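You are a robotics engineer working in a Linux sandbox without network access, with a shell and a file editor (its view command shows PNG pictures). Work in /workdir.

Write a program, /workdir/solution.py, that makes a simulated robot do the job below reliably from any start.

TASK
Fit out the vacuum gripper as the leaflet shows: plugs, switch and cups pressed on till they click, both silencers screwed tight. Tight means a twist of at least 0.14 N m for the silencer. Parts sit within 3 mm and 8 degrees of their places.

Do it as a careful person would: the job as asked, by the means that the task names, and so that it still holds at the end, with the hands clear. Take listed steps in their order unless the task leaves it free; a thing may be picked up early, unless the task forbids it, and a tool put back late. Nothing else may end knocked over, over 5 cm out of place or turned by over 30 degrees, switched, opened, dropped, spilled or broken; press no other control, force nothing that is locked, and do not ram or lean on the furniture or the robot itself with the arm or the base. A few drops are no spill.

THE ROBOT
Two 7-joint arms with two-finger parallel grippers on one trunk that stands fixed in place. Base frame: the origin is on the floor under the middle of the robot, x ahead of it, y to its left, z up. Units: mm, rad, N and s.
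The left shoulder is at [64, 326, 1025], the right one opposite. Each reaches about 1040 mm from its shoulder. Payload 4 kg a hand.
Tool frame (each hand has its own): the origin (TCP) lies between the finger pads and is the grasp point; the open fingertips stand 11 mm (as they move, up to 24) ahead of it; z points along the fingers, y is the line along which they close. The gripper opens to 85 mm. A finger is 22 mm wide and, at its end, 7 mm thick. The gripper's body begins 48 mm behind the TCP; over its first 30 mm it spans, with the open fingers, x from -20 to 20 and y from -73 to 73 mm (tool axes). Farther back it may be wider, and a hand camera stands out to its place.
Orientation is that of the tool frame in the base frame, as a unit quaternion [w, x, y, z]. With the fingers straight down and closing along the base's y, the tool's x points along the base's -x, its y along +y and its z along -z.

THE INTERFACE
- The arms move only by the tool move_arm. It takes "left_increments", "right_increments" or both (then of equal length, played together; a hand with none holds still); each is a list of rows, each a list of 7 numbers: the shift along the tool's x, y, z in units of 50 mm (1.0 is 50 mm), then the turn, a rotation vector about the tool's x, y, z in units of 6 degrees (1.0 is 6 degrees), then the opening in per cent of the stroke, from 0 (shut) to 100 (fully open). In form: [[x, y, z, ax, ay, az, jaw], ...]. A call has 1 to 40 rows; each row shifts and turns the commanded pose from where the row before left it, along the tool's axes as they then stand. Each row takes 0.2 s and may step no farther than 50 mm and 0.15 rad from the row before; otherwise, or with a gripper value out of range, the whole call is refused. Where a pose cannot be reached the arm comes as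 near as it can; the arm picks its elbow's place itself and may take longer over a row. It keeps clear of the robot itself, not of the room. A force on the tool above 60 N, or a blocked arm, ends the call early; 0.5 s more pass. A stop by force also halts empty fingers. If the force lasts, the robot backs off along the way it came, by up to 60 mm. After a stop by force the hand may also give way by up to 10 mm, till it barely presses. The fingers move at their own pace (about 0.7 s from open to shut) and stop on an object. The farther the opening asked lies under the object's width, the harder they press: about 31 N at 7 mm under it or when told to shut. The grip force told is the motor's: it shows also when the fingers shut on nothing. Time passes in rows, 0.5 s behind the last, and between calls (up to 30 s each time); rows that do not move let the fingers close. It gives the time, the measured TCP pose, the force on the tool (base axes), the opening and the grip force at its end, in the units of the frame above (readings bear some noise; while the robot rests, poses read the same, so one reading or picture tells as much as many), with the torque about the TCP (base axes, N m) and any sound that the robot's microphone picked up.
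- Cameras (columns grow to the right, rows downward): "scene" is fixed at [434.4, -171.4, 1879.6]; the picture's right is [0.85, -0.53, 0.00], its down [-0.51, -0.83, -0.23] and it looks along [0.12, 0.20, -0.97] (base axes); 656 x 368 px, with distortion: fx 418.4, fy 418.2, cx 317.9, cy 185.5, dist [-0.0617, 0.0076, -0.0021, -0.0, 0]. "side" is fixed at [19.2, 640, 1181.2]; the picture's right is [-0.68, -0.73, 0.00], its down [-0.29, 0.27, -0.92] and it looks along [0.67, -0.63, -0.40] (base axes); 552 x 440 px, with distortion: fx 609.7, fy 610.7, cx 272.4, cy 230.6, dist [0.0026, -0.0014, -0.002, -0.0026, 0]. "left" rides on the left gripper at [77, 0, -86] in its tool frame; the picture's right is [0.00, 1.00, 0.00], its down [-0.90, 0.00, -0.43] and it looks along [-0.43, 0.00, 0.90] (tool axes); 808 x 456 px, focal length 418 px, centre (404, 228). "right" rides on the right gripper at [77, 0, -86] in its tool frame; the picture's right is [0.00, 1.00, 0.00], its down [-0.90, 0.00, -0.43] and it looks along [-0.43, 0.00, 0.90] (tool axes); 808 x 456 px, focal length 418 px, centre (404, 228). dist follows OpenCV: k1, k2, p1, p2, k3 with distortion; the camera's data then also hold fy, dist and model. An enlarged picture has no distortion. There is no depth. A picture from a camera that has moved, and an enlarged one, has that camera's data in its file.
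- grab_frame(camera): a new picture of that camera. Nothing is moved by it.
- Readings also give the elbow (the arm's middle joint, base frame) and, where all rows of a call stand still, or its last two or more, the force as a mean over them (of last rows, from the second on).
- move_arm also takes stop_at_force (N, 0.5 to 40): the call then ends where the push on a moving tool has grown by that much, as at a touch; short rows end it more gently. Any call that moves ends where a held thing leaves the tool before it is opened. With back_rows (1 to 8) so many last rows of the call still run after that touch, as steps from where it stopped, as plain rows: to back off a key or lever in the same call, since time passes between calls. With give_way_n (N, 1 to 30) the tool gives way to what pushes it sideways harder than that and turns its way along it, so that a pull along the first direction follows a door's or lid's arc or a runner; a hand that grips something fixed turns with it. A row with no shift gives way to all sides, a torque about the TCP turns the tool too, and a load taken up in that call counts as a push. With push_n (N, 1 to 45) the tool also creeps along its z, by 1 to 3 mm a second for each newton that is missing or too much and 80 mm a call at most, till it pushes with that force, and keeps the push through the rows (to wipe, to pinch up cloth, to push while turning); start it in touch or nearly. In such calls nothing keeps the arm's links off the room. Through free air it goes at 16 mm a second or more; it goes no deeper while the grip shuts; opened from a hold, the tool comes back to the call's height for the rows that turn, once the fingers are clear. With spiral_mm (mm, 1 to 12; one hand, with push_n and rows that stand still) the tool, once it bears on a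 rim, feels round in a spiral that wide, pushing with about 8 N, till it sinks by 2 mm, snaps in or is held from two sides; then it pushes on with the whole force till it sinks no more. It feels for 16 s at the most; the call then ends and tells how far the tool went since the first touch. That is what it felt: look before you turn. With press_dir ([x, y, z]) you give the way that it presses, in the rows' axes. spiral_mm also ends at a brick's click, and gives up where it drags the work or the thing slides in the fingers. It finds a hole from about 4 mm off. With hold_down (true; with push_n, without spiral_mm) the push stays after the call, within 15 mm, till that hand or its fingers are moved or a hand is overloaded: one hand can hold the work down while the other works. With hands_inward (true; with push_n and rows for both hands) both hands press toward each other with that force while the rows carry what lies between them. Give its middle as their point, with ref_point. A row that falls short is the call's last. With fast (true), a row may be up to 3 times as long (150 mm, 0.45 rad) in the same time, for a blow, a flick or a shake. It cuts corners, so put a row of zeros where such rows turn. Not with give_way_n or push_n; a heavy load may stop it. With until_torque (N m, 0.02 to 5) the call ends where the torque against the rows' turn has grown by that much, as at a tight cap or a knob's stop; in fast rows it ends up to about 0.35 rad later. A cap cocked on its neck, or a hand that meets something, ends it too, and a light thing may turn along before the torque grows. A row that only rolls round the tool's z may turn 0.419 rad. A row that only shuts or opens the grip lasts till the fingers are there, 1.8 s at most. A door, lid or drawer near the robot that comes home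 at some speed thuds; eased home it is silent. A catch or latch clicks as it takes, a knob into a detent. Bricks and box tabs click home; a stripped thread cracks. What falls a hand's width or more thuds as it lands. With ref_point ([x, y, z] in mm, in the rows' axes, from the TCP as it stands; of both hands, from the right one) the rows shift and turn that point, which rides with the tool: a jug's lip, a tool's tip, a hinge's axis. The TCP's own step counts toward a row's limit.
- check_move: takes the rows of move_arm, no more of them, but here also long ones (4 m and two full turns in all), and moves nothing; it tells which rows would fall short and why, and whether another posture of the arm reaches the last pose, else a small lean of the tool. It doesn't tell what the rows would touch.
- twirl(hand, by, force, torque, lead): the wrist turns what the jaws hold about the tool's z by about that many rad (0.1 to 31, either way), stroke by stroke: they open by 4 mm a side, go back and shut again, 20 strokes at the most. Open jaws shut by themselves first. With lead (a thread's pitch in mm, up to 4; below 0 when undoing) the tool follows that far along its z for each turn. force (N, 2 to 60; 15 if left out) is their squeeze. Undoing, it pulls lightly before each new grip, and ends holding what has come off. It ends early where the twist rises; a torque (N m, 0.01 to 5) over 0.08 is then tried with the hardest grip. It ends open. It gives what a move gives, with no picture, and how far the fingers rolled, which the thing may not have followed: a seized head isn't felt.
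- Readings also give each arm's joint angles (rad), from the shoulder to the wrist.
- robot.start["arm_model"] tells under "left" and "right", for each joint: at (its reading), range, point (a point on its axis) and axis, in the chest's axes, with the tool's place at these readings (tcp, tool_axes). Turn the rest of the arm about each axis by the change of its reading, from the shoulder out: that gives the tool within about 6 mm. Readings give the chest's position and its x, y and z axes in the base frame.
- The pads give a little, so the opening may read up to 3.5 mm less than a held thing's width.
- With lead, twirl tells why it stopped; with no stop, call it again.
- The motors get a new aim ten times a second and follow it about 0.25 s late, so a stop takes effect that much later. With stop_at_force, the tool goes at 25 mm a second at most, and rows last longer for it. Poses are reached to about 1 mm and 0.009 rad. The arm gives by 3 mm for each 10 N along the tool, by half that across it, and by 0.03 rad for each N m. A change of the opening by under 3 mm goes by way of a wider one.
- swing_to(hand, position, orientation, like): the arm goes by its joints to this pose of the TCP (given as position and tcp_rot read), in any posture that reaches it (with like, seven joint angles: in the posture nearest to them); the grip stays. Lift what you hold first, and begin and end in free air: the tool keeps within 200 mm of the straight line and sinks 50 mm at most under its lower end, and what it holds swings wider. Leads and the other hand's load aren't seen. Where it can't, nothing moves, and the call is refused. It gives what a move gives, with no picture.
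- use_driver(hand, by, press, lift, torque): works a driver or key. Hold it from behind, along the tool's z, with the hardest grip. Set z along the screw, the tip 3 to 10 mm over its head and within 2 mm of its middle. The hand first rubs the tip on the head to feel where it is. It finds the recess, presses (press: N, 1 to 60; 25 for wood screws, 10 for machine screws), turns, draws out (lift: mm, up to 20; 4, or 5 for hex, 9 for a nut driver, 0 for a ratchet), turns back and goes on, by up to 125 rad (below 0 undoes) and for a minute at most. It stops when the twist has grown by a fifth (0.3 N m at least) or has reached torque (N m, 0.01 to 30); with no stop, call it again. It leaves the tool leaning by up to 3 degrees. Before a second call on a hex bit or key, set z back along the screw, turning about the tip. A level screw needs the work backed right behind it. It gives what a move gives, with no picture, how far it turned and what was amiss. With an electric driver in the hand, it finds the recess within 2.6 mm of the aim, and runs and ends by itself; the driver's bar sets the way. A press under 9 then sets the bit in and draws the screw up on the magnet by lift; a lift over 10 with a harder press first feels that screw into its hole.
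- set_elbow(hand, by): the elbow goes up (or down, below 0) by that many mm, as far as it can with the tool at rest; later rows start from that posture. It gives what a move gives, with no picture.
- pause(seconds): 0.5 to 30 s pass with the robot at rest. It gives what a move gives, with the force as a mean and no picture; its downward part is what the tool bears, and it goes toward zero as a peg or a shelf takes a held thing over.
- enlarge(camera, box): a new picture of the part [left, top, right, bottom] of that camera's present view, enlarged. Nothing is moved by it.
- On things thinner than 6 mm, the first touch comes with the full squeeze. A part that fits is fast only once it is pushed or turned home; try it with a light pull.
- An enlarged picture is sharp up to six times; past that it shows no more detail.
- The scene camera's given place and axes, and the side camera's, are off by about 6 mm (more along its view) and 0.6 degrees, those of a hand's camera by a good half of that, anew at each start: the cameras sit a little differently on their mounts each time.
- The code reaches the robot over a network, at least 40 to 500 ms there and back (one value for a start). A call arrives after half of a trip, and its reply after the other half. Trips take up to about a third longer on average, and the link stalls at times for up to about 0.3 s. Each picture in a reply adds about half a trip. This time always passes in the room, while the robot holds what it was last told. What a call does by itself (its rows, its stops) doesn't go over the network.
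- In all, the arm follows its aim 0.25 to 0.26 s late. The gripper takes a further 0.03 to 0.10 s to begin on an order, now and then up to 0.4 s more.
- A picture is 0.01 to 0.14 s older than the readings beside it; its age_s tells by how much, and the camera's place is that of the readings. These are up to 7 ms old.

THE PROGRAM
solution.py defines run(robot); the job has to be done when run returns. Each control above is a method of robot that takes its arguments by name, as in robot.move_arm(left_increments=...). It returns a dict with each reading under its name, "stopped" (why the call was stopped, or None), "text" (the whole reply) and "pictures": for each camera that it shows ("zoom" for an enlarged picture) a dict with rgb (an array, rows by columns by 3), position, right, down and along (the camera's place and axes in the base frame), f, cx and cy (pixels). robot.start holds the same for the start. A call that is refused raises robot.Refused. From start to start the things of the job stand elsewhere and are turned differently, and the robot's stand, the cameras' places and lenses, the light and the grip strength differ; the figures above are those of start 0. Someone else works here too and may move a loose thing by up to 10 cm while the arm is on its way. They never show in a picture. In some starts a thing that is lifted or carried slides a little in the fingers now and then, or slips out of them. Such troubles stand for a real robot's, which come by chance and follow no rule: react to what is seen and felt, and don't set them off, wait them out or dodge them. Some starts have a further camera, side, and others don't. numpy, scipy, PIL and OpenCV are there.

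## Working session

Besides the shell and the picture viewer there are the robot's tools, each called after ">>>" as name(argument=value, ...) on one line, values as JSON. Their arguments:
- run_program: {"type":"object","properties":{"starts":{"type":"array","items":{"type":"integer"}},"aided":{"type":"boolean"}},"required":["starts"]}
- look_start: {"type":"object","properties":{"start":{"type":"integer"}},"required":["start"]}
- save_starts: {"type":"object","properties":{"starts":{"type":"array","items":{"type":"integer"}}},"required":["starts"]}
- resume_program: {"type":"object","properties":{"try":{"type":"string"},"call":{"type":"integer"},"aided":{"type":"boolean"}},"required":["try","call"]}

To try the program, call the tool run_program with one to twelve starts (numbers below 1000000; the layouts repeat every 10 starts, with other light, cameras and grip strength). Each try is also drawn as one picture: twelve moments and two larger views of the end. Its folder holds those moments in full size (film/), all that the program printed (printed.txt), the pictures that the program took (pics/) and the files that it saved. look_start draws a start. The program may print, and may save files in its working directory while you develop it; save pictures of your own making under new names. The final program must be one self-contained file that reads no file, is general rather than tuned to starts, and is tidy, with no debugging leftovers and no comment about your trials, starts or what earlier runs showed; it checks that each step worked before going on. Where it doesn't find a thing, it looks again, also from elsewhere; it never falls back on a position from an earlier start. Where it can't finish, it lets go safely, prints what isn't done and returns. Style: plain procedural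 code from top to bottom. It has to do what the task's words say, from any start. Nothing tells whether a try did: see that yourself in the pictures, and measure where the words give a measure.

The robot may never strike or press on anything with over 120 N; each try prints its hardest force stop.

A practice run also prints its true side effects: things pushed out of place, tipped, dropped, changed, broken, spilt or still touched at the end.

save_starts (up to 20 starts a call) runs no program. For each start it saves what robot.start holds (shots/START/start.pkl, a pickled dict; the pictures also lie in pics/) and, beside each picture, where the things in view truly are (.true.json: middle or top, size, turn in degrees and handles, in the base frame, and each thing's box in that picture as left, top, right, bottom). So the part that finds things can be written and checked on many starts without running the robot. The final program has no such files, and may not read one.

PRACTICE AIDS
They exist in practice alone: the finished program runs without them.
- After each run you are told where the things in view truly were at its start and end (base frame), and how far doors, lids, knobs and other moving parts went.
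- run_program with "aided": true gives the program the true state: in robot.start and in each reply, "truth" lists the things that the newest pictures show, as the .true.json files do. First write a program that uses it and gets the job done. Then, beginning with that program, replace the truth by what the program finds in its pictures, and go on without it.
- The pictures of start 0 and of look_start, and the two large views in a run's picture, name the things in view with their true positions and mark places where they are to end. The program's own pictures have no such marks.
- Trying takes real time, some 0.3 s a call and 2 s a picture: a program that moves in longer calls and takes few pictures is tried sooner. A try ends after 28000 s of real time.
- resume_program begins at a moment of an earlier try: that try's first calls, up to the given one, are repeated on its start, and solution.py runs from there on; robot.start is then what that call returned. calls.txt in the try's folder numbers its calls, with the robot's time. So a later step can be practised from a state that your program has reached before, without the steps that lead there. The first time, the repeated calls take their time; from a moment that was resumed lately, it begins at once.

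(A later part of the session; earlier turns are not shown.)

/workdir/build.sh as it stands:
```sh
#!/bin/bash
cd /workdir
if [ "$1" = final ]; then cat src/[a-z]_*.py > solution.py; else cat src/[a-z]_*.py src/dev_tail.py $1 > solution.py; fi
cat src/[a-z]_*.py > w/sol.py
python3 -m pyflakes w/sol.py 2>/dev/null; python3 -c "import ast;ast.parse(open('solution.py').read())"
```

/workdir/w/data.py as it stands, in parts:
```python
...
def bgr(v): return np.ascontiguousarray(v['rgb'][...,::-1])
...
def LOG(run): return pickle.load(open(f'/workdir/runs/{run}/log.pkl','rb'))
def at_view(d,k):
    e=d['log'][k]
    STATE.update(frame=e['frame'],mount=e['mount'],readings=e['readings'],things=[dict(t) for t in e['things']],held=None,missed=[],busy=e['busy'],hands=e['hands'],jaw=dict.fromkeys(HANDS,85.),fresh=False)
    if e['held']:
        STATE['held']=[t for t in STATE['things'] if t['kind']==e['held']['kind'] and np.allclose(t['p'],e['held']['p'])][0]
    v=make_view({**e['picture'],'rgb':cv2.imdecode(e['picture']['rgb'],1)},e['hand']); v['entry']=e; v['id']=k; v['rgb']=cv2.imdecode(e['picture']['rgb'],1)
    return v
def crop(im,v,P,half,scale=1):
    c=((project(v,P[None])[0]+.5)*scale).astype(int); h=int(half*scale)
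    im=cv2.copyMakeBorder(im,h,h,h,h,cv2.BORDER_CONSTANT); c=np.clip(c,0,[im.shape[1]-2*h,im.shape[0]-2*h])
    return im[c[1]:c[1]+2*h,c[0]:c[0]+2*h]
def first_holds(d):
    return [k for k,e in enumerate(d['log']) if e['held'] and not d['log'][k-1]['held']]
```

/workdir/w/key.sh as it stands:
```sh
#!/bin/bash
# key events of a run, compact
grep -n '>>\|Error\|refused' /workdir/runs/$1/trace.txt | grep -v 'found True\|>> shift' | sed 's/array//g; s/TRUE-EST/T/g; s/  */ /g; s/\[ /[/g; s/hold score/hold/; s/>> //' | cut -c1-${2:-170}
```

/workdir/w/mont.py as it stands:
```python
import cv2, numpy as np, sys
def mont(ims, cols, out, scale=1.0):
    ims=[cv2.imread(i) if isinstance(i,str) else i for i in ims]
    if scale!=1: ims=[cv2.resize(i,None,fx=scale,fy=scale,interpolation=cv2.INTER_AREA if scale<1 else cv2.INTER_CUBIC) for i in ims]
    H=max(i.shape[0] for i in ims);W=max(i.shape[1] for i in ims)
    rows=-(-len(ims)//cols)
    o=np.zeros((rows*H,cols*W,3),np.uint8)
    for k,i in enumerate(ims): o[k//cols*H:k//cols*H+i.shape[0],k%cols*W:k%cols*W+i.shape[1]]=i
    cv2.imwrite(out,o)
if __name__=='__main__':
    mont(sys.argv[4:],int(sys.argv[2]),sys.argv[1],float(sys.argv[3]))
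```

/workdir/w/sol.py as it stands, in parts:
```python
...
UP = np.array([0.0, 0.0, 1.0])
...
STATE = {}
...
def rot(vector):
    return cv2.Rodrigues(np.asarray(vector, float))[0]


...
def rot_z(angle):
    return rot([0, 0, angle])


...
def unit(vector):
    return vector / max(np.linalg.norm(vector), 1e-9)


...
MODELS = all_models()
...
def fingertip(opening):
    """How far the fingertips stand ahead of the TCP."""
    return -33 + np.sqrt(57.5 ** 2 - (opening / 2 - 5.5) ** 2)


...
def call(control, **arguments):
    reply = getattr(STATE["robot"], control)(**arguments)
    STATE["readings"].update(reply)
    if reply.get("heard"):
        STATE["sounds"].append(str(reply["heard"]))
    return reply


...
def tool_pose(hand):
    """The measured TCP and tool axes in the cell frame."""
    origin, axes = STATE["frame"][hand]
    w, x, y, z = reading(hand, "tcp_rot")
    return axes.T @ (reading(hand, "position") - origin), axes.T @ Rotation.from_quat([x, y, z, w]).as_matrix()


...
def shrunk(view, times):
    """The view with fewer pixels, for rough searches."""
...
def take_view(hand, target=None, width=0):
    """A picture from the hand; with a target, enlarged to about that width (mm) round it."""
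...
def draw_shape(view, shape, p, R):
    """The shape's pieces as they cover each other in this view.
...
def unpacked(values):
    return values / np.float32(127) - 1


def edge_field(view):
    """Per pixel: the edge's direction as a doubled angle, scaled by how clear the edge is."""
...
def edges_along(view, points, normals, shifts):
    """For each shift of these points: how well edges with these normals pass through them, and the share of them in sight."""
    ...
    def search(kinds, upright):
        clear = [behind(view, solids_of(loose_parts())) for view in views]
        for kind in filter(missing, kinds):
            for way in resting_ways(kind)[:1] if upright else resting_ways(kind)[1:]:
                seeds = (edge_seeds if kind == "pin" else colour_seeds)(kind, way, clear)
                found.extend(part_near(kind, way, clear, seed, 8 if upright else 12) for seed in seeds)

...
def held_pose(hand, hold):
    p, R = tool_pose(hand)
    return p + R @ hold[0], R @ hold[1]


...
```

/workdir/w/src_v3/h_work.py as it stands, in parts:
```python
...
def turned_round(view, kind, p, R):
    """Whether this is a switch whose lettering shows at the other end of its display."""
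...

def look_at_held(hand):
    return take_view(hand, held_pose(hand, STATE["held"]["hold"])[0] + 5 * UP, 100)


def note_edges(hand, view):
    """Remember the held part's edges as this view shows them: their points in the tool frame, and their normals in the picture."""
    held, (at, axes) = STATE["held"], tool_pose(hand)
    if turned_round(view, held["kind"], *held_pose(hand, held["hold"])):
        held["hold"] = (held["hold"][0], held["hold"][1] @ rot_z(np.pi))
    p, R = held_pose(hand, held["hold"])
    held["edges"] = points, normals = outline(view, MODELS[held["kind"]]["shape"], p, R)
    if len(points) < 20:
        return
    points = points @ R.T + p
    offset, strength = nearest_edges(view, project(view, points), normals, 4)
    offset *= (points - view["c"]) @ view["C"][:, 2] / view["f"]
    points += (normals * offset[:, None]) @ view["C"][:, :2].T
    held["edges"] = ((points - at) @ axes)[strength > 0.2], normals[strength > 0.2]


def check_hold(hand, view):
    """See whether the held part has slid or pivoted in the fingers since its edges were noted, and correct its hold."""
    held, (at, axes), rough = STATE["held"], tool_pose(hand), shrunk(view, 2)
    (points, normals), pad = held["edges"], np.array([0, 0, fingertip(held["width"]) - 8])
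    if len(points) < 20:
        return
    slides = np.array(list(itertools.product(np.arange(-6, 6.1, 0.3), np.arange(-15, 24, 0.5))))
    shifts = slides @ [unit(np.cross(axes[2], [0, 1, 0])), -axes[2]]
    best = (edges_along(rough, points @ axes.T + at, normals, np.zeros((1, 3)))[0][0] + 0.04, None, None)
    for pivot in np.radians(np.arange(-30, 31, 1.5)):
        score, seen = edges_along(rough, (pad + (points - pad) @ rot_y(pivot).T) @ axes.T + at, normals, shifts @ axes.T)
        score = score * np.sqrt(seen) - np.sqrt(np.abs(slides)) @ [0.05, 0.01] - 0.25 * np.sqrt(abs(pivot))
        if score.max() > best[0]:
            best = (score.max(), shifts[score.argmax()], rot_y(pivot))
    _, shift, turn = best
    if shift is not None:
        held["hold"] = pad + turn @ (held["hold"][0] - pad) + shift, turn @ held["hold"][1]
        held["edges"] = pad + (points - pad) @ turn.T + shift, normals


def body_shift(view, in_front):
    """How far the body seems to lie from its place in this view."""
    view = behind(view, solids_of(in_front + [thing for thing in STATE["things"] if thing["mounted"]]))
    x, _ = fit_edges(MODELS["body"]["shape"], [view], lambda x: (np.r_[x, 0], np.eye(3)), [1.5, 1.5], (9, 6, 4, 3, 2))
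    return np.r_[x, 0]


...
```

View /workdir/w/a.png

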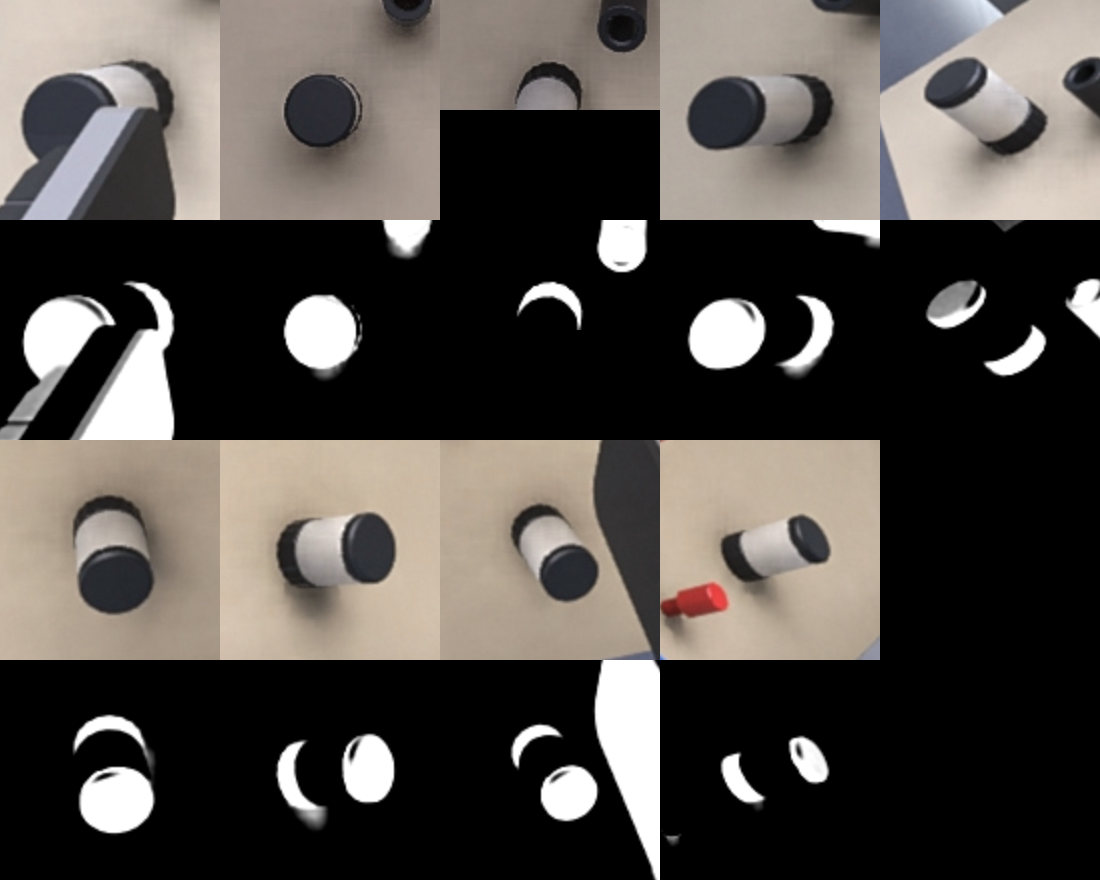

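```bash
cd /workdir && for r in 100 101 103 108 109 110; do w/key.sh 019_start$r 200 | awk -v r=$r '/PLAN call/{k=$4; match($0,/\([0-9], -?[0-9]+\)/); k=k substr($0,RSTART,RLENGTH); first=1; next} /hold / && first {first=0; print r,k,$0}' | python3 -c "
import sys,re
for l in sys.stdin:
    m=re.search(r'before T \[([^\]]*)\]',l)
    if m and max(abs(float(x)) for x in m.group(1).split())>2: print(l.strip()[:150])"; done
cd w; cat > h10.py <<'E'
from data import *
kind=sys.argv[1]; ims=[]
for run in sys.argv[2:]:
    d=LOG('020_start'+run)
    for k in [k for k in first_holds(d) if d['log'][k]['held']['kind']==kind and d['log'][k+1]['held']][:2]:
        col=[]
        for j in (k,k+1):
            v=at_view(d,j); h=v['hand']; t=d['log'][k]['held']; p,R=held_pose(h,t['hold'])
            s=1.0*640/v['f']
            im=cv2.resize(bgr(v),None,fx=s,fy=s)
            col.append(crop(im,v,p+R@MODELS[kind]['middle'],125/s,s)[:248,45:205])
        ims.append(np.vstack(col))
while len(ims)%8: ims.append(ims[0]*0)
cv2.imwrite('a.png',np.vstack([np.hstack(ims[i:i+8]) for i in range(0,len(ims),8)]))
E
python3 h10.py pin 120 121 123 124 125 126 127 129
```

```text
101 pin(0, 0) 212:hold 0.40 before T [-0.9 1.1 -11.3] tilt 2 d [8.7 0.1 -2. ] turn [0. 18.3 0. ] T [-0.3 -0.2 -12.1] tilt 2
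103 pin(0, 10) 185:hold 0.45 before T [-0.7 0.9 -3.6] tilt 1 d [-0.6 -0.3 4. ] turn [0. 0.1 0. ] T [-0.4 1. 0.5] tilt 1
103 silencer(0, 20) 419:hold 0.77 before T [0.2 -0.1 -3. ] tilt 1 d [-0.2 -0.5 1.3] turn [0. 0.5 0. ] T [0.8 -0.1 -1.7] tilt 1
103 silencer(0, -45) 564:hold 0.60 before T [2.3 -0.5 -0. ] tilt 0 d [0.4 0.1 -0.4] turn [0. 0. 0.] T [1.8 -0.2 -0. ] tilt 0Traceback (most recent call last):
  File "/workdir/w/h10.py", line 5, in <module>
    for k in [k for k in first_holds(d) if d['log'][k]['held']['kind']==kind and d['log'][k+1]['held']][:2]:
                                                                                 ~~~~~~~~^^^^^
IndexError: list index out of range
```

View /workdir/w/a.png

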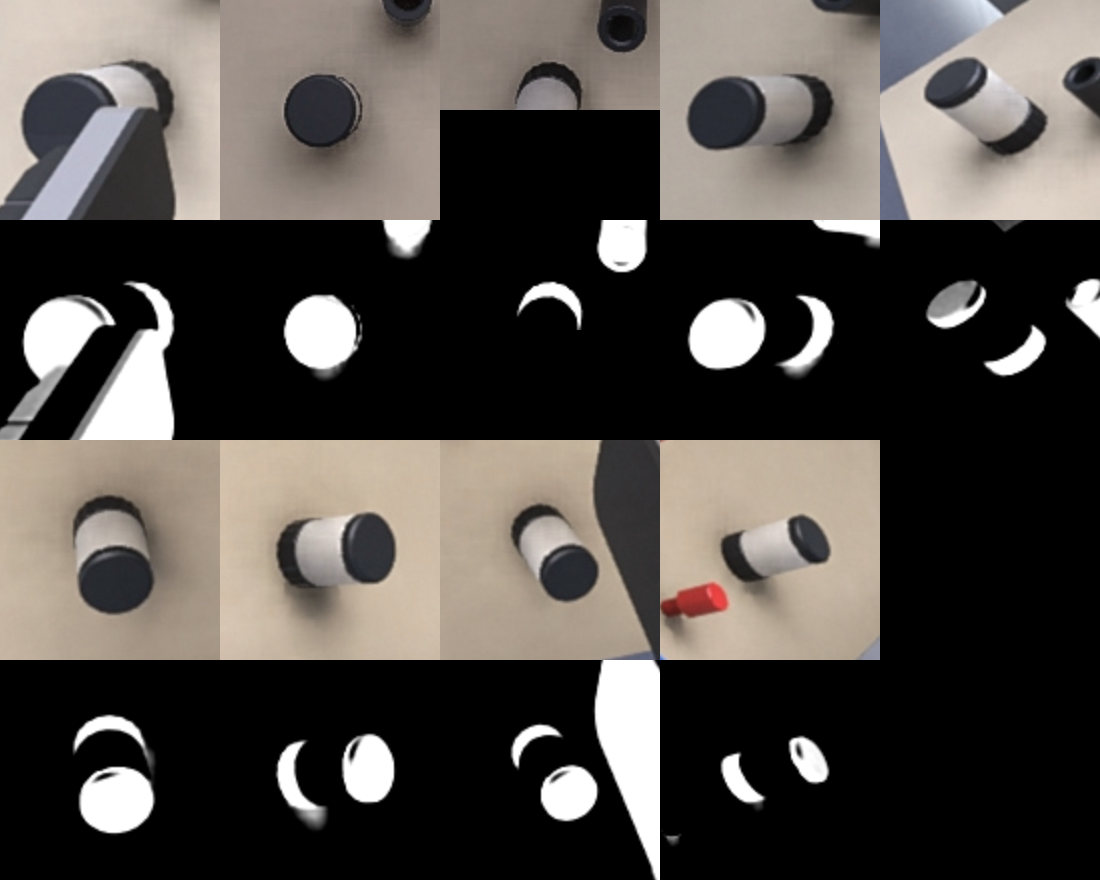

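```bash
cd /workdir/w; sed -i "s/ and d\['log'\]\[k+1\]\['held'\]\]/ and k+1<len(d['log']) and d['log'][k+1]['held']]/" h10.py; python3 h10.py pin 120 121 123 124 125 126 127 129
```

```text
(no output)
```

View /workdir/w/a.png

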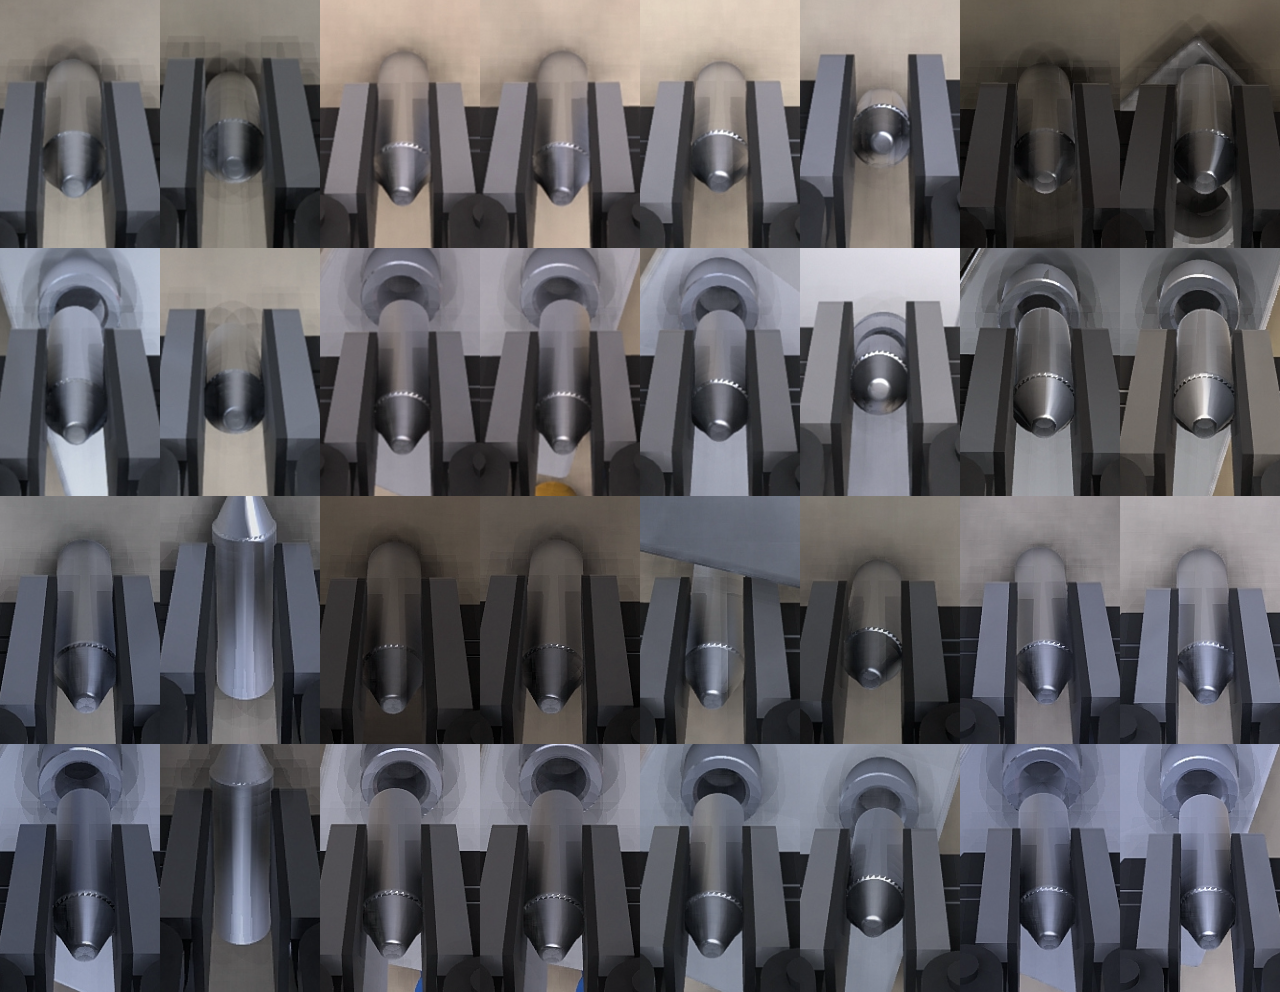

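```bash
cd /workdir && python3 - <<'E'
s=open('src/h_work.py').read()
a=s.index('def look_at_held'); b=s.index('def body_shift')
s=s[:a]+'''def look_at_held(hand):
    call("pause", seconds=0.5)
    return take_view(hand, held_pose(hand, STATE["held"]["hold"])[0] + 5 * UP, 100)


def note_edges(hand, view):
    """Remember the clearest edges on the held part: their points in the camera's axes, and their normals in the picture."""
    held, rough = STATE["held"], shrunk(view, 1.5)
    if turned_round(view, held["kind"], *held_pose(hand, held["hold"])):
        held["hold"] = (held["hold"][0], held["hold"][1] @ rot_z(np.pi))
    (p, R), shape = held_pose(hand, held["hold"]), MODELS[held["kind"]]["shape"]
    layers, low, _ = draw_shape(rough, shape, p, R)
    layers = cv2.dilate(layers, np.ones((3, 3)))
    pixels = np.argwhere(layers >= 0)[:, ::-1] + low
    depths = np.array([(R @ part["points"].mean(0) + p - view["c"]) @ view["C"][:, 2] - 6 for part in shape])[layers[layers >= 0]]
    points = np.c_[(pixels - rough["centre"]) / rough["f"], np.ones(len(pixels))] * depths[:, None]
    edges = unpacked(edge_field(rough))[pixels[:, 1], pixels[:, 0]] * (rough["cover"][pixels[:, 1], pixels[:, 0], None] < 999)
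    strength, angle = np.linalg.norm(edges, axis=1), np.arctan2(edges[:, 1], edges[:, 0]) / 2
    order = np.argsort(-strength)[:(strength > 0.3).sum()]
    order = order[np.sort(np.unique(pixels[order] // 3, axis=0, return_index=True)[1])]
    chosen = np.r_[order[np.abs(angle[order]) > 0.7][:55], order[np.abs(angle[order]) <= 0.7][:35]]
    held["edges"] = points[chosen], np.c_[np.cos(angle[chosen]), np.sin(angle[chosen])]


def check_hold(hand, view):
    """See whether the held part has slid or pivoted in the fingers since its edges were noted, and correct its hold."""
    held, (at, axes), rough = STATE["held"], tool_pose(hand), shrunk(view, 1.5)
    (points, normals), pad = held["edges"], at + axes[:, 2] * (fingertip(held["width"]) - 8)
    if len(points) < 20:
        return
    points = points @ view["C"].T + view["c"]
    slides = np.array(list(itertools.product(np.arange(-6, 6.1, 0.3), np.arange(-14, 18, 0.4))))
    shifts = slides @ [unit(np.cross(UP, axes[:, 1])), -UP]
    unmoved = edges_along(rough, points, normals, shifts[np.linalg.norm(slides, axis=1) < 0.7])[0].max()
    best = (max(unmoved + 0.1, 0.3), None, None)
    for pivot in np.radians(np.arange(-30, 31, 1.5)):
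        turn = rot(pivot * axes[:, 1])
        score, seen = edges_along(rough, pad + (points - pad) @ turn.T, normals, shifts)
        score = score * np.sqrt(seen) - np.sqrt(np.abs(slides)) @ [0.04, 0.01] - 0.2 * np.sqrt(abs(pivot))
        if score.max() > best[0]:
            best = (score.max(), shifts[score.argmax()], turn)
    STATE["dbg"] = unmoved, best[0]
    _, shift, turn = best
    if shift is not None:
        p, R = held_pose(hand, held["hold"])
        held["hold"] = (pad + turn @ (p - pad) + shift - at) @ axes, axes.T @ turn @ R
        held["edges"] = (pad + (points - pad) @ turn.T + shift - view["c"]) @ view["C"], normals


'''+s[b:]
open('src/h_work.py','w').write(s)
E
./build.sh; cd w; cat > h11.py <<'E'
from data import *
res={}
def fixpose(v,h,rel):
    # make the logged tool pose agree with the camera's
    o,A=STATE['frame'][h]; R=v['C']@rel[1].T; p=v['c']-R@rel[0]
    x,y,z,w=Rotation.from_matrix(A@R).as_quat()
    STATE['readings']=dict(STATE['readings'],**{h+'_position':o+A@p,h+'_tcp_rot':[w,x,y,z]})
for run in sys.argv[2:]:
    d=LOG('020_start'+run); L=d['log']; refs=[]; rel={}
    for k in first_holds(d):
        if k+1>=len(L) or not L[k+1]['held']: continue
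        v=at_view(d,k); h=v['hand']; p,R=tool_pose(h); rel.setdefault(h,((v['c']-p)@R,R.T@v['C'])); fixpose(v,h,rel[h])
        note_edges(h,v); t=STATE['held']; refs.append((k,h,t['kind'],t['hold'],t['edges'],t['width']))
    for k,h,kind,hold,edges,w in refs:
        for k2,h2,kind2,hold2,_,w2 in refs:
            if (h,kind,w)!=(h2,kind2,w2) or (sys.argv[1]=='same')!=(k==k2): continue
            ang=np.degrees(np.arccos(np.clip(hold[1][:,2]@hold2[1][:,2],-1,1)))
            if ang>25: continue
            v=at_view(d,k2+1); fixpose(v,h,rel[h]); t=STATE['held']; t.update(hold=hold,edges=edges); check_hold(h,v)
            m=MODELS[kind]['middle']; c=lambda H:H[0]+H[1]@m
            err=c(t['hold'])-c(hold2); ea=np.degrees(np.arccos(np.clip(t['hold'][1][:,2]@hold2[1][:,2],-1,1)))
            if k!=k2 or t['hold'] is not hold or STATE['dbg'][0]<.45: print(run,kind,k,k2,'n%d'%len(edges[0]),'%.2f %.2f'%STATE['dbg'],'true',(c(hold2)-c(hold))[[0,2]].round(1),'%.0f'%ang,'SLID' if t['hold'] is not hold else '    ','err',err[[0,2]].round(1),'%.0f'%ea,flush=True)
E
(OMP_NUM_THREADS=1 python3 h11.py same 120 121 122 123 124 > o1.txt & OMP_NUM_THREADS=1 python3 h11.py same 125 126 127 128 129 > o2.txt; wait); cat o1.txt o2.txt
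```

```text
122 plug 26 26 n90 0.23 0.33 true [0. 0.] 0      err [0. 0.] 0
126 pin 68 68 n90 0.37 0.47 true [0. 0.] 0      err [0. 0.] 0
126 pin 101 101 n90 0.24 0.34 true [0. 0.] 0      err [0. 0.] 0
```

```bash
cd /workdir/w; (OMP_NUM_THREADS=1 timeout 500 python3 h11.py cross 120 121 123 124 > o1.txt & OMP_NUM_THREADS=1 timeout 500 python3 h11.py cross 125 126 127 128 129 > o2.txt; wait); cat o1.txt o2.txt | python3 -c "
import sys,re,numpy as np
rows=[]
for l in sys.stdin:
    m=re.match(r'(\d+) (\w+) .*true \[(.*?)\] (\d+) (SLID|    ) err \[(.*?)\] (\d+)',l)
    t=np.array(m[3].split(),float); e=np.array(m[6].split(),float); rows.append((m[2],np.linalg.norm(t),int(m[4]),m[5]=='SLID',np.linalg.norm(e),int(m[7]),l.strip()))
for k in ('plug','pin','cartridge','silencer','sleeve','cup'):
  for name,f in (('nopivot<2',lambda r:r[2]<3 and r[1]<2),('nopivot>2',lambda r:r[2]<3 and r[1]>=2),('pivot',lambda r:r[2]>=3)):
    R=[r for r in rows if r[0]==k and f(r)]
    print(k,name,len(R),'slid',sum(r[3] for r in R),'good',sum(r[4]<2 and r[5]<=4 for r in R),'worse',sum(r[4]>r[1]+1.5 or r[5]>r[2]+3 for r in R))
for r in rows:
    if r[2]<3 and (r[4]>2 or r[5]>3): print(r[6])
print()
for r in [r for r in rows if r[2]>=3][::5]: print(r[6])
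"
```

```text
plug nopivot<2 4 slid 0 good 4 worse 0
plug nopivot>2 4 slid 3 good 1 worse 0
plug pivot 8 slid 6 good 2 worse 2
pin nopivot<2 36 slid 4 good 35 worse 1
pin nopivot>2 0 slid 0 good 0 worse 0
pin pivot 14 slid 10 good 1 worse 4
cartridge nopivot<2 8 slid 0 good 8 worse 0
cartridge nopivot>2 2 slid 2 good 1 worse 1
cartridge pivot 6 slid 3 good 1 worse 1
silencer nopivot<2 6 slid 4 good 6 worse 0
silencer nopivot>2 2 slid 0 good 0 worse 0
silencer pivot 6 slid 4 good 0 worse 2
sleeve nopivot<2 50 slid 17 good 48 worse 1
sleeve nopivot>2 10 slid 10 good 3 worse 1
sleeve pivot 24 slid 15 good 0 worse 10
cup nopivot<2 46 slid 2 good 46 worse 0
cup nopivot>2 6 slid 4 good 4 worse 0
cup pivot 36 slid 25 good 0 worse 5
121 cartridge 38 43 n90 0.38 0.76 true [3.5 0.2] 0 SLID err [-3.2  6.2] 2
121 sleeve 72 62 n90 0.24 0.65 true [3.6 0.5] 0 SLID err [-0.9  1.9] 0
121 sleeve 72 67 n90 0.24 0.71 true [4.6 0.1] 0 SLID err [-1.3  1.9] 0
125 pin 104 51 n90 0.42 0.59 true [0.1 1. ] 0 SLID err [-0.1 15. ] 0
126 sleeve 136 131 n90 0.37 0.74 true [-1.  -0.6] 0 SLID err [-2.   0.6] 0
126 sleeve 136 152 n90 0.40 0.73 true [-0.3  0.4] 0 SLID err [ 0.3 -2. ] 0
127 sleeve 77 87 n90 0.02 0.67 true [-8.3  3. ] 0 SLID err [ 2.3 -1.8] 0
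127 sleeve 82 87 n90 0.03 0.67 true [-8.7  3. ] 0 SLID err [ 3. -3.] 0
127 sleeve 87 77 n90 0.24 0.40 true [ 8.3 -3. ] 0 SLID err [-2.6  1.8] 0
127 sleeve 87 82 n90 0.17 0.41 true [ 8.7 -3. ] 0 SLID err [-3.6  3. ] 0
128 plug 34 29 n90 0.83 0.93 true [-0.2 -2.4] 0      err [0.2 2.4] 0
128 cup 110 125 n90 0.88 0.98 true [-0.8  1.9] 0      err [ 0.8 -1.9] 0
128 cup 125 110 n90 0.82 0.92 true [ 0.8 -1.9] 0      err [-0.8  1.9] 0
129 plug 20 25 n90 0.10 0.63 true [-4.1 -1.1] 0 SLID err [ 3.5 -3.4] 3
129 plug 25 20 n90 0.17 0.57 true [4.1 1.1] 0 SLID err [-4.1  3.3] 0
129 silencer 84 91 n90 0.80 0.90 true [-0.8  2.1] 0      err [ 0.8 -2.1] 0
129 silencer 91 84 n90 0.84 0.94 true [ 0.8 -2.1] 0      err [-0.8  2.1] 0
129 sleeve 116 98 n90 0.39 0.67 true [ 2.2 -1.1] 0 SLID err [-2.2  3.9] 0

120 plug 17 26 n90 0.34 0.56 true [5.9 0.5] 20 SLID err [-1.8  2.8] 1
120 sleeve 100 85 n90 0.28 0.45 true [4.6 0.2] 10 SLID err [-5.   2.6] 10
121 sleeve 62 77 n90 0.57 0.67 true [2.4 2.3] 10      err [-2.4 -2.3] 10
121 sleeve 77 72 n90 -0.01 0.53 true [-6.1 -2.8] 10 SLID err [ 6.1 -6. ] 10
121 cup 97 87 n90 0.33 0.56 true [-2.9 -3.8] 10 SLID err [ 0.4 -3.5] 2
123 pin 44 39 n90 0.30 0.40 true [6.1 0.7] 20      err [-6.1 -0.7] 20
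123 sleeve 114 124 n90 0.37 0.51 true [ 0.2 -2. ] 10 SLID err [ 5.5 -6.8] 10
123 cup 129 139 n90 0.68 0.80 true [2.3 1.1] 10 SLID err [-2.7  0.8] 10
123 cup 144 134 n90 0.77 0.87 true [2.8 0. ] 10      err [-2.8 -0. ] 10
124 pin 39 33 n90 0.13 0.54 true [-1.8  3.8] 10 SLID err [2.8 2.4] 10
126 plug 13 19 n90 0.31 0.41 true [1.8 1.3] 10      err [-1.8 -1.3] 10
126 pin 101 77 n90 0.17 0.30 true [ 2.3 -1.6] 11      err [-2.3  1.6] 11
126 cup 167 172 n90 0.37 0.47 true [3.7 1.2] 20      err [-3.7 -1.2] 20
127 pin 40 28 n90 0.27 0.59 true [ 0.6 -2.7] 10 SLID err [2.  4.4] 9
127 sleeve 87 92 n90 0.09 0.33 true [10.5 -0.3] 20 SLID err [-8.8  4.8] 20
127 cup 102 112 n90 0.23 0.72 true [2.1 4. ] 10 SLID err [1.5 1. ] 10
128 sleeve 82 105 n90 0.42 0.52 true [2.  2.4] 20      err [-2.  -2.4] 20
128 sleeve 105 92 n90 0.25 0.63 true [-2.2 -1.6] 20 SLID err [-3.8  4.3] 20
128 cup 120 125 n90 0.27 0.51 true [-2.5 -3.3] 10 SLID err [ 4.6 -4.7] 10
```

```bash
cd /workdir; sed -n '192,222p' runs/020_start124/trace.txt | cut -c1-210; sed -n '1003,1024p' runs/020_start126/trace.txt | cut -c1-210; grep -c 'caught True' runs/020*/trace.txt | tr '\n' ' '
```

```text
>> shift [ 0.08 -0.2 ] met 0.71
  #163 t333.5 mo r [104.7  -3.4  67.5] y105 l10 op 12.2 g35  F [-0.8  0.2 -0.2] T [-0.01 -0.   -0.02] {'stop_at_force': 5} 
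  #164 t335.5 mo r [104.3  -2.6  62.1] y105 l10 op 12.2 g35  F [ 0.1 -1.9  0.5] T [-0.01  0.01 -0.01] {'stop_at_force': 4} {'stopped': 'row 7 (right hand): TOUCH'}
  #165 t336.5 mo r [104.3  -2.7  62.1] y105 l10 op 12.2 g35  F [0.6 0.1 1.8] T [-0.03 -0.01  0.  ]  
  #166 t337.5 mo r [104.6  -3.2  58.8] y105 l10 op 12.2 g34  F [ 0.5  0.5 -0.4] T [ 0.   -0.04 -0.01]  
  #167 t339.8 mo r [104.7  -3.9  51.2] y105 l10 op 12.2 g35  F [-0.2  1.1 -0.8] T [0.04 0.02 0.02] {'stop_at_force': 4} 
  #168 t340.8 mo r [104.9  -3.9  50.8] y105 l10 op 12.2 g35  F [-1.3  1.2  1.1] T [ 0.08  0.02 -0.01]  
  #169 t341.8 mo r [104.7  -4.   48.4] y105 l10 op 12.2 g34  F [-0.8  0.8  0.6] T [0.09 0.02 0.01]  
  #170 t342.8 mo r [104.8  -4.   47.7] y105 l10 op 12.2 g35  F [-0.1 -0.8  1.7] T [0.01 0.01 0.03]  
  #171 t343.8 mo r [104.8  -4.   47.6] y105 l10 op 12.2 g35  F [ 0.3 -0.7  2.3] T [ 0.02 -0.04 -0.04]  
  #172 t344.8 mo r [104.7  -3.9  47.6] y105 l10 op 12.2 g34  F [ 0.8 -0.8  4.2] T [-0.02  0.02  0.  ]  
  #173 t345.8 mo r [104.5  -3.2  47.6] y105 l10 op 12.2 g34  F [ 0.4 -2.5  7.7] T [-0.05  0.01  0.  ]  
  #174 t346.8 mo r [104.5  -3.2  47.6] y105 l10 op 12.2 g35  F [ 0.9 -2.8  8.5] T [-0.04 -0.01 -0.02]  
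  #175 t347.8 mo r [104.5  -3.2  47.6] y105 l10 op 12.2 g35  F [-0.7 -1.3  6.5] T [-0.01  0.03  0.  ]  
  #176 t348.8 mo r [104.5  -3.2  47.7] y105 l10 op 12.2 g35  F [-0.6  0.4  2.5] T [ 0.04  0.02 -0.01]  
  #177 t349.8 mo r [104.5  -3.2  47.7] y105 l10 op 12.2 g35  F [-0.4 -0.   2.9] T [0.04 0.01 0.01]  
  #178 t350.8 mo r [104.4  -3.   47.7] y105 l10 op 12.2 g34  F [ 1.8 -2.   0.8] T [-0.06 -0.08  0.03]  
  #179 t351.8 mo r [104.6  -3.1  47.8] y105 l10 op 12.2 g34  F [-1.3 -1.1  1. ] T [-0.06  0.04  0.03]  
  #180 t352.8 mo r [103.8  -3.4  47.6] y105 l10 op 12.2 g35  F [ 3.5 -0.4  0.2] T [-0.06 -0.11 -0.01]  
  #181 t353.8 mo r [104.   -3.4  47.5] y105 l10 op 12.2 g35  F [ 0.7 -0.8  0.1] T [-0.04 -0.02  0.  ]  
>> caught False
  #182 t371.0 mo r [104.8  -5.4  46.8] y106 l11 op 12.2 g35  F [ 2.9 -0.4  8.1] T [-0.02 -0.12 -0.01] {'push_n': 8, 'spiral_mm': 4} {'the right tool went since the first touch': [-1.8, 0.9, -0.6]}
  #183 t372.0 mo r [104.5  -5.3  46.8] y106 l11 op 12.2 g35  F [2.5 0.6 6. ] T [-0.01 -0.07  0.01]  
  #184 t373.0 mo r [104.5  -5.3  46.9] y106 l11 op 12.2 g34  F [2.1 0.8 2.2] T [ 0.01 -0.05 -0.02]  
  #185 t374.1 mo r [104.7  -5.3  46.9] y106 l11 op 12.2 g35  F [0.1 2.  1.4] T [ 0.08 -0.01  0.  ]  
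  #186 t375.0 mo r [105.   -5.4  46.9] y106 l11 op 12.2 g34  F [-1.6  4.   1.2] T [0.09 0.06 0.01]  
  #187 t376.1 mo r [104.6  -5.5  46.9] y106 l11 op 12.2 g35  F [1.6 4.6 1.4] T [ 0.13 -0.04 -0.02]  
  #188 t377.1 mo r [104.7  -5.4  46.9] y106 l11 op 12.2 g35  F [1.1 4.2 0.9] T [ 0.11 -0.01 -0.01]  
>> caught False
>> home None depth 16 off [-0.2 -2.3 -2.4] []
  #189 t378.1 mo r [104.7  -5.4  46.9] y106 l11 op 12.2 g35  F [0.9 3.3 2.5] T [ 0.11 -0.02 -0.02]  
  #833 t2022.7 mo r [100.7  50.7  30. ] y90 l0 op 21.5 g38  F [ 0.2 -2.5  7.9] T [-0.06 -0.01 -0.06]  
  #834 t2024.0 mo r [100.7  50.5  30. ] y90 l1 op 21.5 g38  F [-0.4  2.   3.7] T [ 0.04 -0.01  0.01]  
  #835 t2025.5 mo r [100.6  50.4  30. ] y90 l0 op 21.5 g38  F [1.4 0.1 3.1] T [-0.02 -0.02  0.02]  
  #836 t2026.8 mo r [100.9  50.3  30. ] y90 l0 op 21.5 g38  F [-1.   0.7  3.3] T [-0.04  0.01  0.  ]  
  #837 t2028.2 mo r [100.9  50.3  30. ] y90 l0 op 21.5 g38  F [-1.1  0.6  1.1] T [-0.    0.01 -0.02]  
  #838 t2029.6 mo r [101.6  50.5  30. ] y90 l0 op 21.5 g38  F [-2.   0.4  0.3] T [ 0.01 -0.01 -0.02]  
  #839 t2030.9 mo r [100.3  50.4  29.9] y90 l0 op 21.5 g38  F [ 2.   0.  -0.3] T [ 0.01 -0.01 -0.01]  
  #840 t2032.3 mo r [100.3  50.6  29.9] y90 l0 op 21.5 g38  F [ 2.2 -2.2  0.8] T [ 0.   -0.06 -0.01]  
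>> caught False
  #841 t2040.1 mo r [101.3  50.   29.9] y90 l1 op 21.5 g38  F [-0.6  0.1  0.2] T [ 0.    0.   -0.04] {'push_n': 8, 'spiral_mm': 4} {'stopped': 'row 2 (right hand): it sank and bears again, or is held from two s
  #842 t2041.5 mo r [101.3  50.   29.9] y90 l1 op 21.5 g38  F [0.3 0.3 2.5] T [ 0.   -0.04 -0.03]  
  #843 t2042.8 mo r [101.2  50.   29.9] y90 l2 op 21.5 g37  F [1.6 0.7 4. ] T [ 0.01 -0.08  0.01]  
  #844 t2044.2 mo r [101.3  50.   29.9] y90 l1 op 21.5 g38  F [-0.6 -1.1  5.6] T [-0.03 -0.07 -0.02]  
  #845 t2045.6 mo r [101.2  50.1  29.9] y90 l1 op 21.5 g37  F [-0.1 -1.4  8.3] T [-0.07 -0.1   0.  ]  
  #846 t2047.0 mo r [101.3  50.2  29.9] y90 l1 op 21.5 g38  F [ 0.  -0.7  4.2] T [-0.03 -0.    0.02]  
  #847 t2048.4 mo r [100.7  50.   29.9] y90 l1 op 21.5 g38  F [1.8 0.3 3. ] T [ 0.03 -0.08  0.01]  
  #848 t2049.7 mo r [101.3  49.9  29.9] y90 l1 op 21.5 g38  F [-0.6  1.6  0. ] T [-0.01  0.06  0.02]  
  #849 t2051.1 mo r [101.4  50.   29.9] y90 l1 op 21.5 g37  F [-3.4  2.1  0.1] T [ 0.02 -0.02  0.02]  
  #850 t2052.4 mo r [101.3  49.9  29.9] y90 l1 op 21.5 g38  F [-0.1  1.4 -0.1] T [ 0.01 -0.03 -0.03]  
  #851 t2053.8 mo r [101.3  49.9  29.9] y90 l1 op 21.5 g38  F [-2.1  2.8  0.3] T [ 0.03  0.01 -0.02]  
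>> caught False
>> home None depth 42 off [ 1.2 -1.6 -1.6] []
runs/020_start120/trace.txt:0 runs/020_start121/trace.txt:0 runs/020_start122/trace.txt:0 runs/020_start123/trace.txt:0 runs/020_start124/trace.txt:0 runs/020_start125/trace.txt:0 runs/020_start126/trace.txt:0 runs/020_start127/trace.txt:0 runs/020_start128/trace.txt:0 runs/020_start129/trace.txt:0 
```

```bash
cd /workdir; sed -n '324,346p;359,378p;393,437p' runs/020_start125/trace.txt | cut -c1-200
```

```text
>> PLAN call 293 pin [-104.    0.    0.] ('pin', array([-263.,  -22.,  -44.]), 'right', (0, 90), array([-15. ,   0. ,  22.5]), 'c3.2', 'STAGE [-201.  143.  -44.]')
  #294 t738.3 mo r [   1.1 -199.8  225.2] y91 l37 op 23.4 g0  F [ 0.8 -0.3  0.1] T [-0.01  0.    0.03]  
  #295 t742.9 sw r [-264.5   -7.   113.5] y96 l-0 op 23.4 g0  dq [-0.01 -0.   -0.    0.    0.   -0.    0.  ]  
  view 64 call 297
>> found True pin [-262.8  -22.1  -43.6] score 0.68 sight 1.00 TRUE-EST [-0.9  0.5  0.2] tilt 90
  #298 t750.3 mo r [-264.    -6.4   -9. ] y96 l-1 op 23.4 g0  F [-0.1 -0.5  0.1] T [-0.01  0.    0.02] {'stop_at_force': 8} 
  view 65 call 299
>> found True pin [-263.2  -21.3  -44.5] score 0.75 sight 1.00 TRUE-EST [-0.7 -0.3  0.2] tilt 90
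  #300 t751.8 mo r [-264.9   -7.6   -7.5] y95 l0 op 23.4 g0  F [0.3 0.3 0.1] T [-0.01  0.04  0.  ]  
  #301 t752.8 mo r [-265.    -7.7   -7.2] y95 l1 op 23.4 g0  F [-0.6  0.1  0.4] T [0.01 0.01 0.01]  
  #302 t754.4 mo r [-264.3   -7.   -20.2] y95 l1 op 23.4 g0  F [0.3 0.8 0.5] T [-0.02  0.01  0.01] {'stop_at_force': 8} 
  #303 t755.6 mo r [-264.5   -7.3  -20.4] y95 l1 op 11.5 g31  F [ 0.4 -1.3  0.1] T [ 0.01  0.02 -0.02]  
  view 66 call 304
  #305 t758.6 mo r [-264.9   -6.9  115. ] y96 l-0 op 11.5 g31  F [ 0.2  0.8 -0.1] T [-0.   -0.01  0.03]  
  #306 t761.5 sw r [-99.4 140.6 132. ] y118 l0 op 11.5 g30  dq [-0.01 -0.   -0.01  0.    0.01 -0.    0.  ]  
  #307 t770.2 mo r [-100.   140.3  -20.3] y118 l0 op 11.5 g31  F [-0.6 -0.5  0.7] T [0.02 0.01 0.04] {'stop_at_force': 4} {'stopped': 'row 40 (right hand): TOUCH'}
  #308 t771.2 mo r [-99.8 139.9 -20.3] y118 l0 op 25.5 g0  F [-0.4  0.6 -0.2] T [-0.03  0.01  0.  ]  
  #309 t773.1 mo r [-101.5  140.4  116.1] y118 l0 op 25.5 g0  F [-0.5  0.6  0.1] T [-0.01 -0.01  0.01]  
  #310 t780.5 sw r [-88.9 -31.6 116.7] y-115 l-0 op 25.5 g0  dq [-0.04  0.   -0.05 -0.    0.03 -0.   -0.02]  
  view 67 call 311
>> shift [0.39 0.69] met 0.84
>> rise None score 0.05 TRUE-EST [  0.6 146.9 -66.8] tilt 90
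  #312 t784.5 sw r [-260.5 -118.1  236.6] y-96 l16 op 25.5 g0  dq [-0.02  0.   -0.04  0.    0.02 -0.01 -0.01]  
>> PLAN call 329 pin [-104.    0.    0.] ('pin', array([-92., 127., -44.]), 'right', (0, 90), array([-15. ,   0. ,  22.5]), 'c2.2', 'STAGE [-201.  143.  -44.]')
  #330 t850.5 mo r [   0.9 -199.8  225. ] y92 l37 op 23.5 g0  F [ 0.6 -0.3  0.4] T [-0.04  0.01  0.02]  
  #331 t856.4 sw r [-99.3 140.5 113.6] y118 l-1 op 23.5 g0  dq [-0.01  0.   -0.04 -0.01  0.03  0.01 -0.01]  
  view 74 call 333
>> found True pin [-91.9 127.  -44.4] score 0.76 sight 1.00 TRUE-EST [-0.8 -0.5  0.2] tilt 90
  #334 t863.6 mo r [-99.2 140.2  -7.7] y118 l1 op 23.5 g0  F [ 0.1  0.5 -0.7] T [0.   0.01 0.  ] {'stop_at_force': 8} 
  view 75 call 335
>> found True pin [-92.1 126.8 -44.7] score 0.81 sight 1.00 TRUE-EST [-0.7 -0.3  0.2] tilt 90
  #336 t865.1 mo r [-98.9 138.5  -7.1] y117 l2 op 23.5 g0  F [-0.4  0.1  0. ] T [-0.02  0.01 -0.03]  
  #337 t866.7 mo r [-98.  139.4 -21.7] y117 l2 op 23.5 g0  F [-0.8  0.1 -0.7] T [ 0.01  0.04 -0.04] {'stop_at_force': 8} 
  #338 t867.7 mo r [-98.  139.2 -21.8] y117 l2 op 11.5 g31  F [0.1 0.2 0.9] T [ 0.02 -0.05  0.  ]  
  view 76 call 339
  #340 t870.7 mo r [-97.4 138.3 113.3] y117 l-1 op 11.5 g31  F [ 0.5  1.2 -0.5] T [ 0.03  0.01 -0.01]  
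  #341 t874.2 sw r [-100.3 -160.2  132. ] y137 l0 op 11.5 g30  dq [-0.01 -0.   -0.02  0.    0.01 -0.   -0.01]  
  #342 t883.0 mo r [ -99.6 -159.1  -21.2] y137 l0 op 11.5 g31  F [0.1 0.3 0.4] T [ 0.03 -0.   -0.02] {'stop_at_force': 4} {'stopped': 'row 40 (right hand): TOUCH'}
  #343 t884.0 mo r [ -99.5 -159.   -21.2] y137 l0 op 25.5 g0  F [-0.6 -0.5  0. ] T [ 0.03 -0.03 -0.02]  
  #344 t885.8 mo r [ -99.7 -159.8  114.1] y137 l0 op 25.5 g0  F [-1.1 -0.1 -0.6] T [-0.01 -0.03 -0.03]  
  #345 t893.3 sw r [-88.6 -31.3 116.4] y-115 l-0 op 25.5 g0  dq [-0.04  0.   -0.05 -0.01  0.03  0.   -0.02]  
  view 77 call 346
>> shift [0.53 0.55] met 0.84
>> PLAN call 364 pin [-104.    0.    0.] ('pin', array([-116., -142.,  -44.]), 'right', (0, -90), array([15. ,  0. , 22.5]), 'c1.7', 'STAGE [-180.  143.  -44.]')
  #365 t963.3 mo r [   0.9 -199.7  225.2] y91 l37 op 24.2 g0  F [-0.4  0.2  0. ] T [-0.01 -0.01 -0.01]  
  #366 t969.1 sw r [-105.4 -151.7  113.5] y136 l-0 op 24.2 g0  dq [-0.02  0.   -0.02 -0.    0.01  0.   -0.01]  
  view 84 call 368
>> found True pin [-116.9 -141.9  -44.1] score 0.65 sight 1.00 TRUE-EST [-5.   4.5  0.2] tilt 90
  #369 t976.5 mo r [-106.3 -153.1   -7.2] y135 l-0 op 24.2 g0  F [-0.6 -0.7 -0.5] T [ 0.01 -0.    0.01] {'stop_at_force': 8} 
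  view 85 call 370
>> found True pin [-117.  -142.5  -43.6] score 0.73 sight 1.00 TRUE-EST [-5.5  4.5  0.2] tilt 90
  #371 t977.9 mo r [-106.3 -152.2   -6.8] y136 l1 op 24.2 g0  F [-0.6  1.1  0.3] T [-0.03 -0.01  0.  ]  
  #372 t979.5 mo r [-105.3 -152.9  -21.6] y136 l1 op 24.2 g0  F [-0.2 -0.4 -1.4] T [-0.02 -0.04  0.  ] {'stop_at_force': 8} 
  #373 t980.5 mo r [-105.5 -152.9  -21.5] y137 l1 op 24.2 g0  F [-0.1 -0.6 -0.6] T [ 0.01 -0.   -0.01]  
  #374 t981.7 mo r [-105.3 -152.5  -21.7] y137 l1 op 11.7 g31  F [ 0.7 -0.8 -0.4] T [ 0.01 -0.03 -0.02]  
  view 86 call 375
  #376 t984.8 mo r [-106.5 -151.5  114.4] y136 l-0 op 11.7 g31  F [-0.3  0.3 -0.7] T [-0.01  0.02 -0.01]  
  #377 t988.9 sw r [-179.6  128.3  113.1] y90 l0 op 11.7 g30  dq [-0.   -0.    0.01  0.   -0.01 -0.    0.01]  
  #378 t994.3 mo r [-179.3  126.9   -2.3] y90 l-0 op 11.7 g31  F [-0.4 -0.9 -0.1] T [ 0.02  0.02 -0.01] {'stop_at_force': 5} 
  view 87 call 379
>> hold n37 0.36 TRUE-EST [ 0.3  7.6 -0.4] tilt 91
  #380 t996.3 mo r [-179.3  127.2  -18.3] y90 l-0 op 11.7 g31  F [ 0.5 -0.6 -0.3] T [-0.01  0.04  0.  ] {'stop_at_force': 4} 
  #381 t998.3 mo r [-180.2  127.8  -21.4] y90 l0 op 11.7 g31  F [-0.1 -0.8  0.3] T [-0.01 -0.01  0.02] {'stop_at_force': 2.5} {'stopped': 'row 7 (right hand): TOUCH'}
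  #382 t999.3 mo r [-180.1  127.8  -21.3] y90 l0 op 23.5 g0  F [-0.2  0.2  0.5] T [ 0.02 -0.01 -0.01]  
  #383 t1001.9 mo r [-178.1  128.6  113.6] y90 l0 op 23.5 g0  F [-0.1  0.6  0. ] T [-0.04  0.02 -0.01]  
>> PLAN call 383 pin [-104.    0.    0.] ('pin', array([-180.,  143.,  -44.]), 'right', (0, 52), array([-14.9,   0. ,  38.4]), 'c7.6', 'STAGE [240. 140. -50.]')
  #384 t1004.3 mo r [-178.1  128.5  113.1] y90 l0 op 23.5 g0  F [ 0.   0.3 -0.6] T [-0.03  0.01 -0.02]  
  #385 t1011.5 sw r [-180.3  107.6  112.5] y-90 l-38 op 23.5 g0  dq [-0.01  0.   -0.02 -0.    0.02  0.01 -0.01]  
  view 88 call 387
>> found True pin [-185.1  147.5  -44. ] score 0.63 sight 0.44 TRUE-EST [9.  2.3 0.2] tilt 90
>> PICK FAILED
>> PLAN call 387 pin [-104.    0.    0.] ('pin', array([-185.,  147.,  -44.]), 'right', (0, -90), array([15. ,  0. , 22.5]), 'c1.8', 'STAGE [418. 154. -44.]')
  #388 t1019.6 mo r [-180.1  107.9  112.4] y-90 l-38 op 23.5 g0  F [ 0.2 -0.1 -0.3] T [-0.03  0.    0.01]  
  #389 t1027.3 sw r [-187.1  133.   113.2] y81 l0 op 23.5 g0  dq [-0.    0.   -0.   -0.    0.    0.    0.01]  
  view 89 call 391
>> found True pin [-180.1  143.9  -43.7] score 0.65 sight 1.00 TRUE-EST [0.1 6.2 0.2] tilt 90
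  #392 t1034.6 mo r [-180.4  128.3   -7.7] y90 l1 op 23.5 g0  F [0.  0.3 0. ] T [ 0.01 -0.    0.02] {'stop_at_force': 8} 
  view 90 call 393
>> found True pin [-179.9  143.1  -43.2] score 0.73 sight 1.00 TRUE-EST [0.  7.  0.2] tilt 90
  #394 t1036.0 mo r [-179.9  127.7   -7.3] y90 l2 op 23.5 g0  F [ 0.9 -0.2  0.9] T [-0.   -0.03  0.  ]  
  #395 t1037.6 mo r [-179.3  127.6  -20.6] y90 l2 op 23.5 g0  F [-0.5 -0.1 -0.5] T [ 0.01 -0.02 -0.01] {'stop_at_force': 8} 
  #396 t1038.6 mo r [-179.3  127.6  -20.6] y90 l2 op 11.9 g31  F [0.2 0.4 0.5] T [0.06 0.01 0.02]  
  view 91 call 397
  #398 t1041.6 mo r [-178.2  127.9  114.7] y81 l0 op 11.9 g31  F [-0.1 -0.8  0.3] T [ 0.01 -0.    0.  ]  
  #399 t1044.9 sw r [406.9 145.4 113.8] y37 l-0 op 11.9 g30  dq [ 0.01  0.    0.03 -0.01 -0.02  0.01  0.01]  
  #400 t1050.4 mo r [406.3 144.8  -1.1] y37 l-0 op 11.9 g31  F [ 0.   0.  -0.3] T [ 0.01 -0.02 -0.03] {'stop_at_force': 5} 
  view 92 call 401
>> hold n38 0.31 TRUE-EST [5.9 4.2 0.4] tilt 92
```

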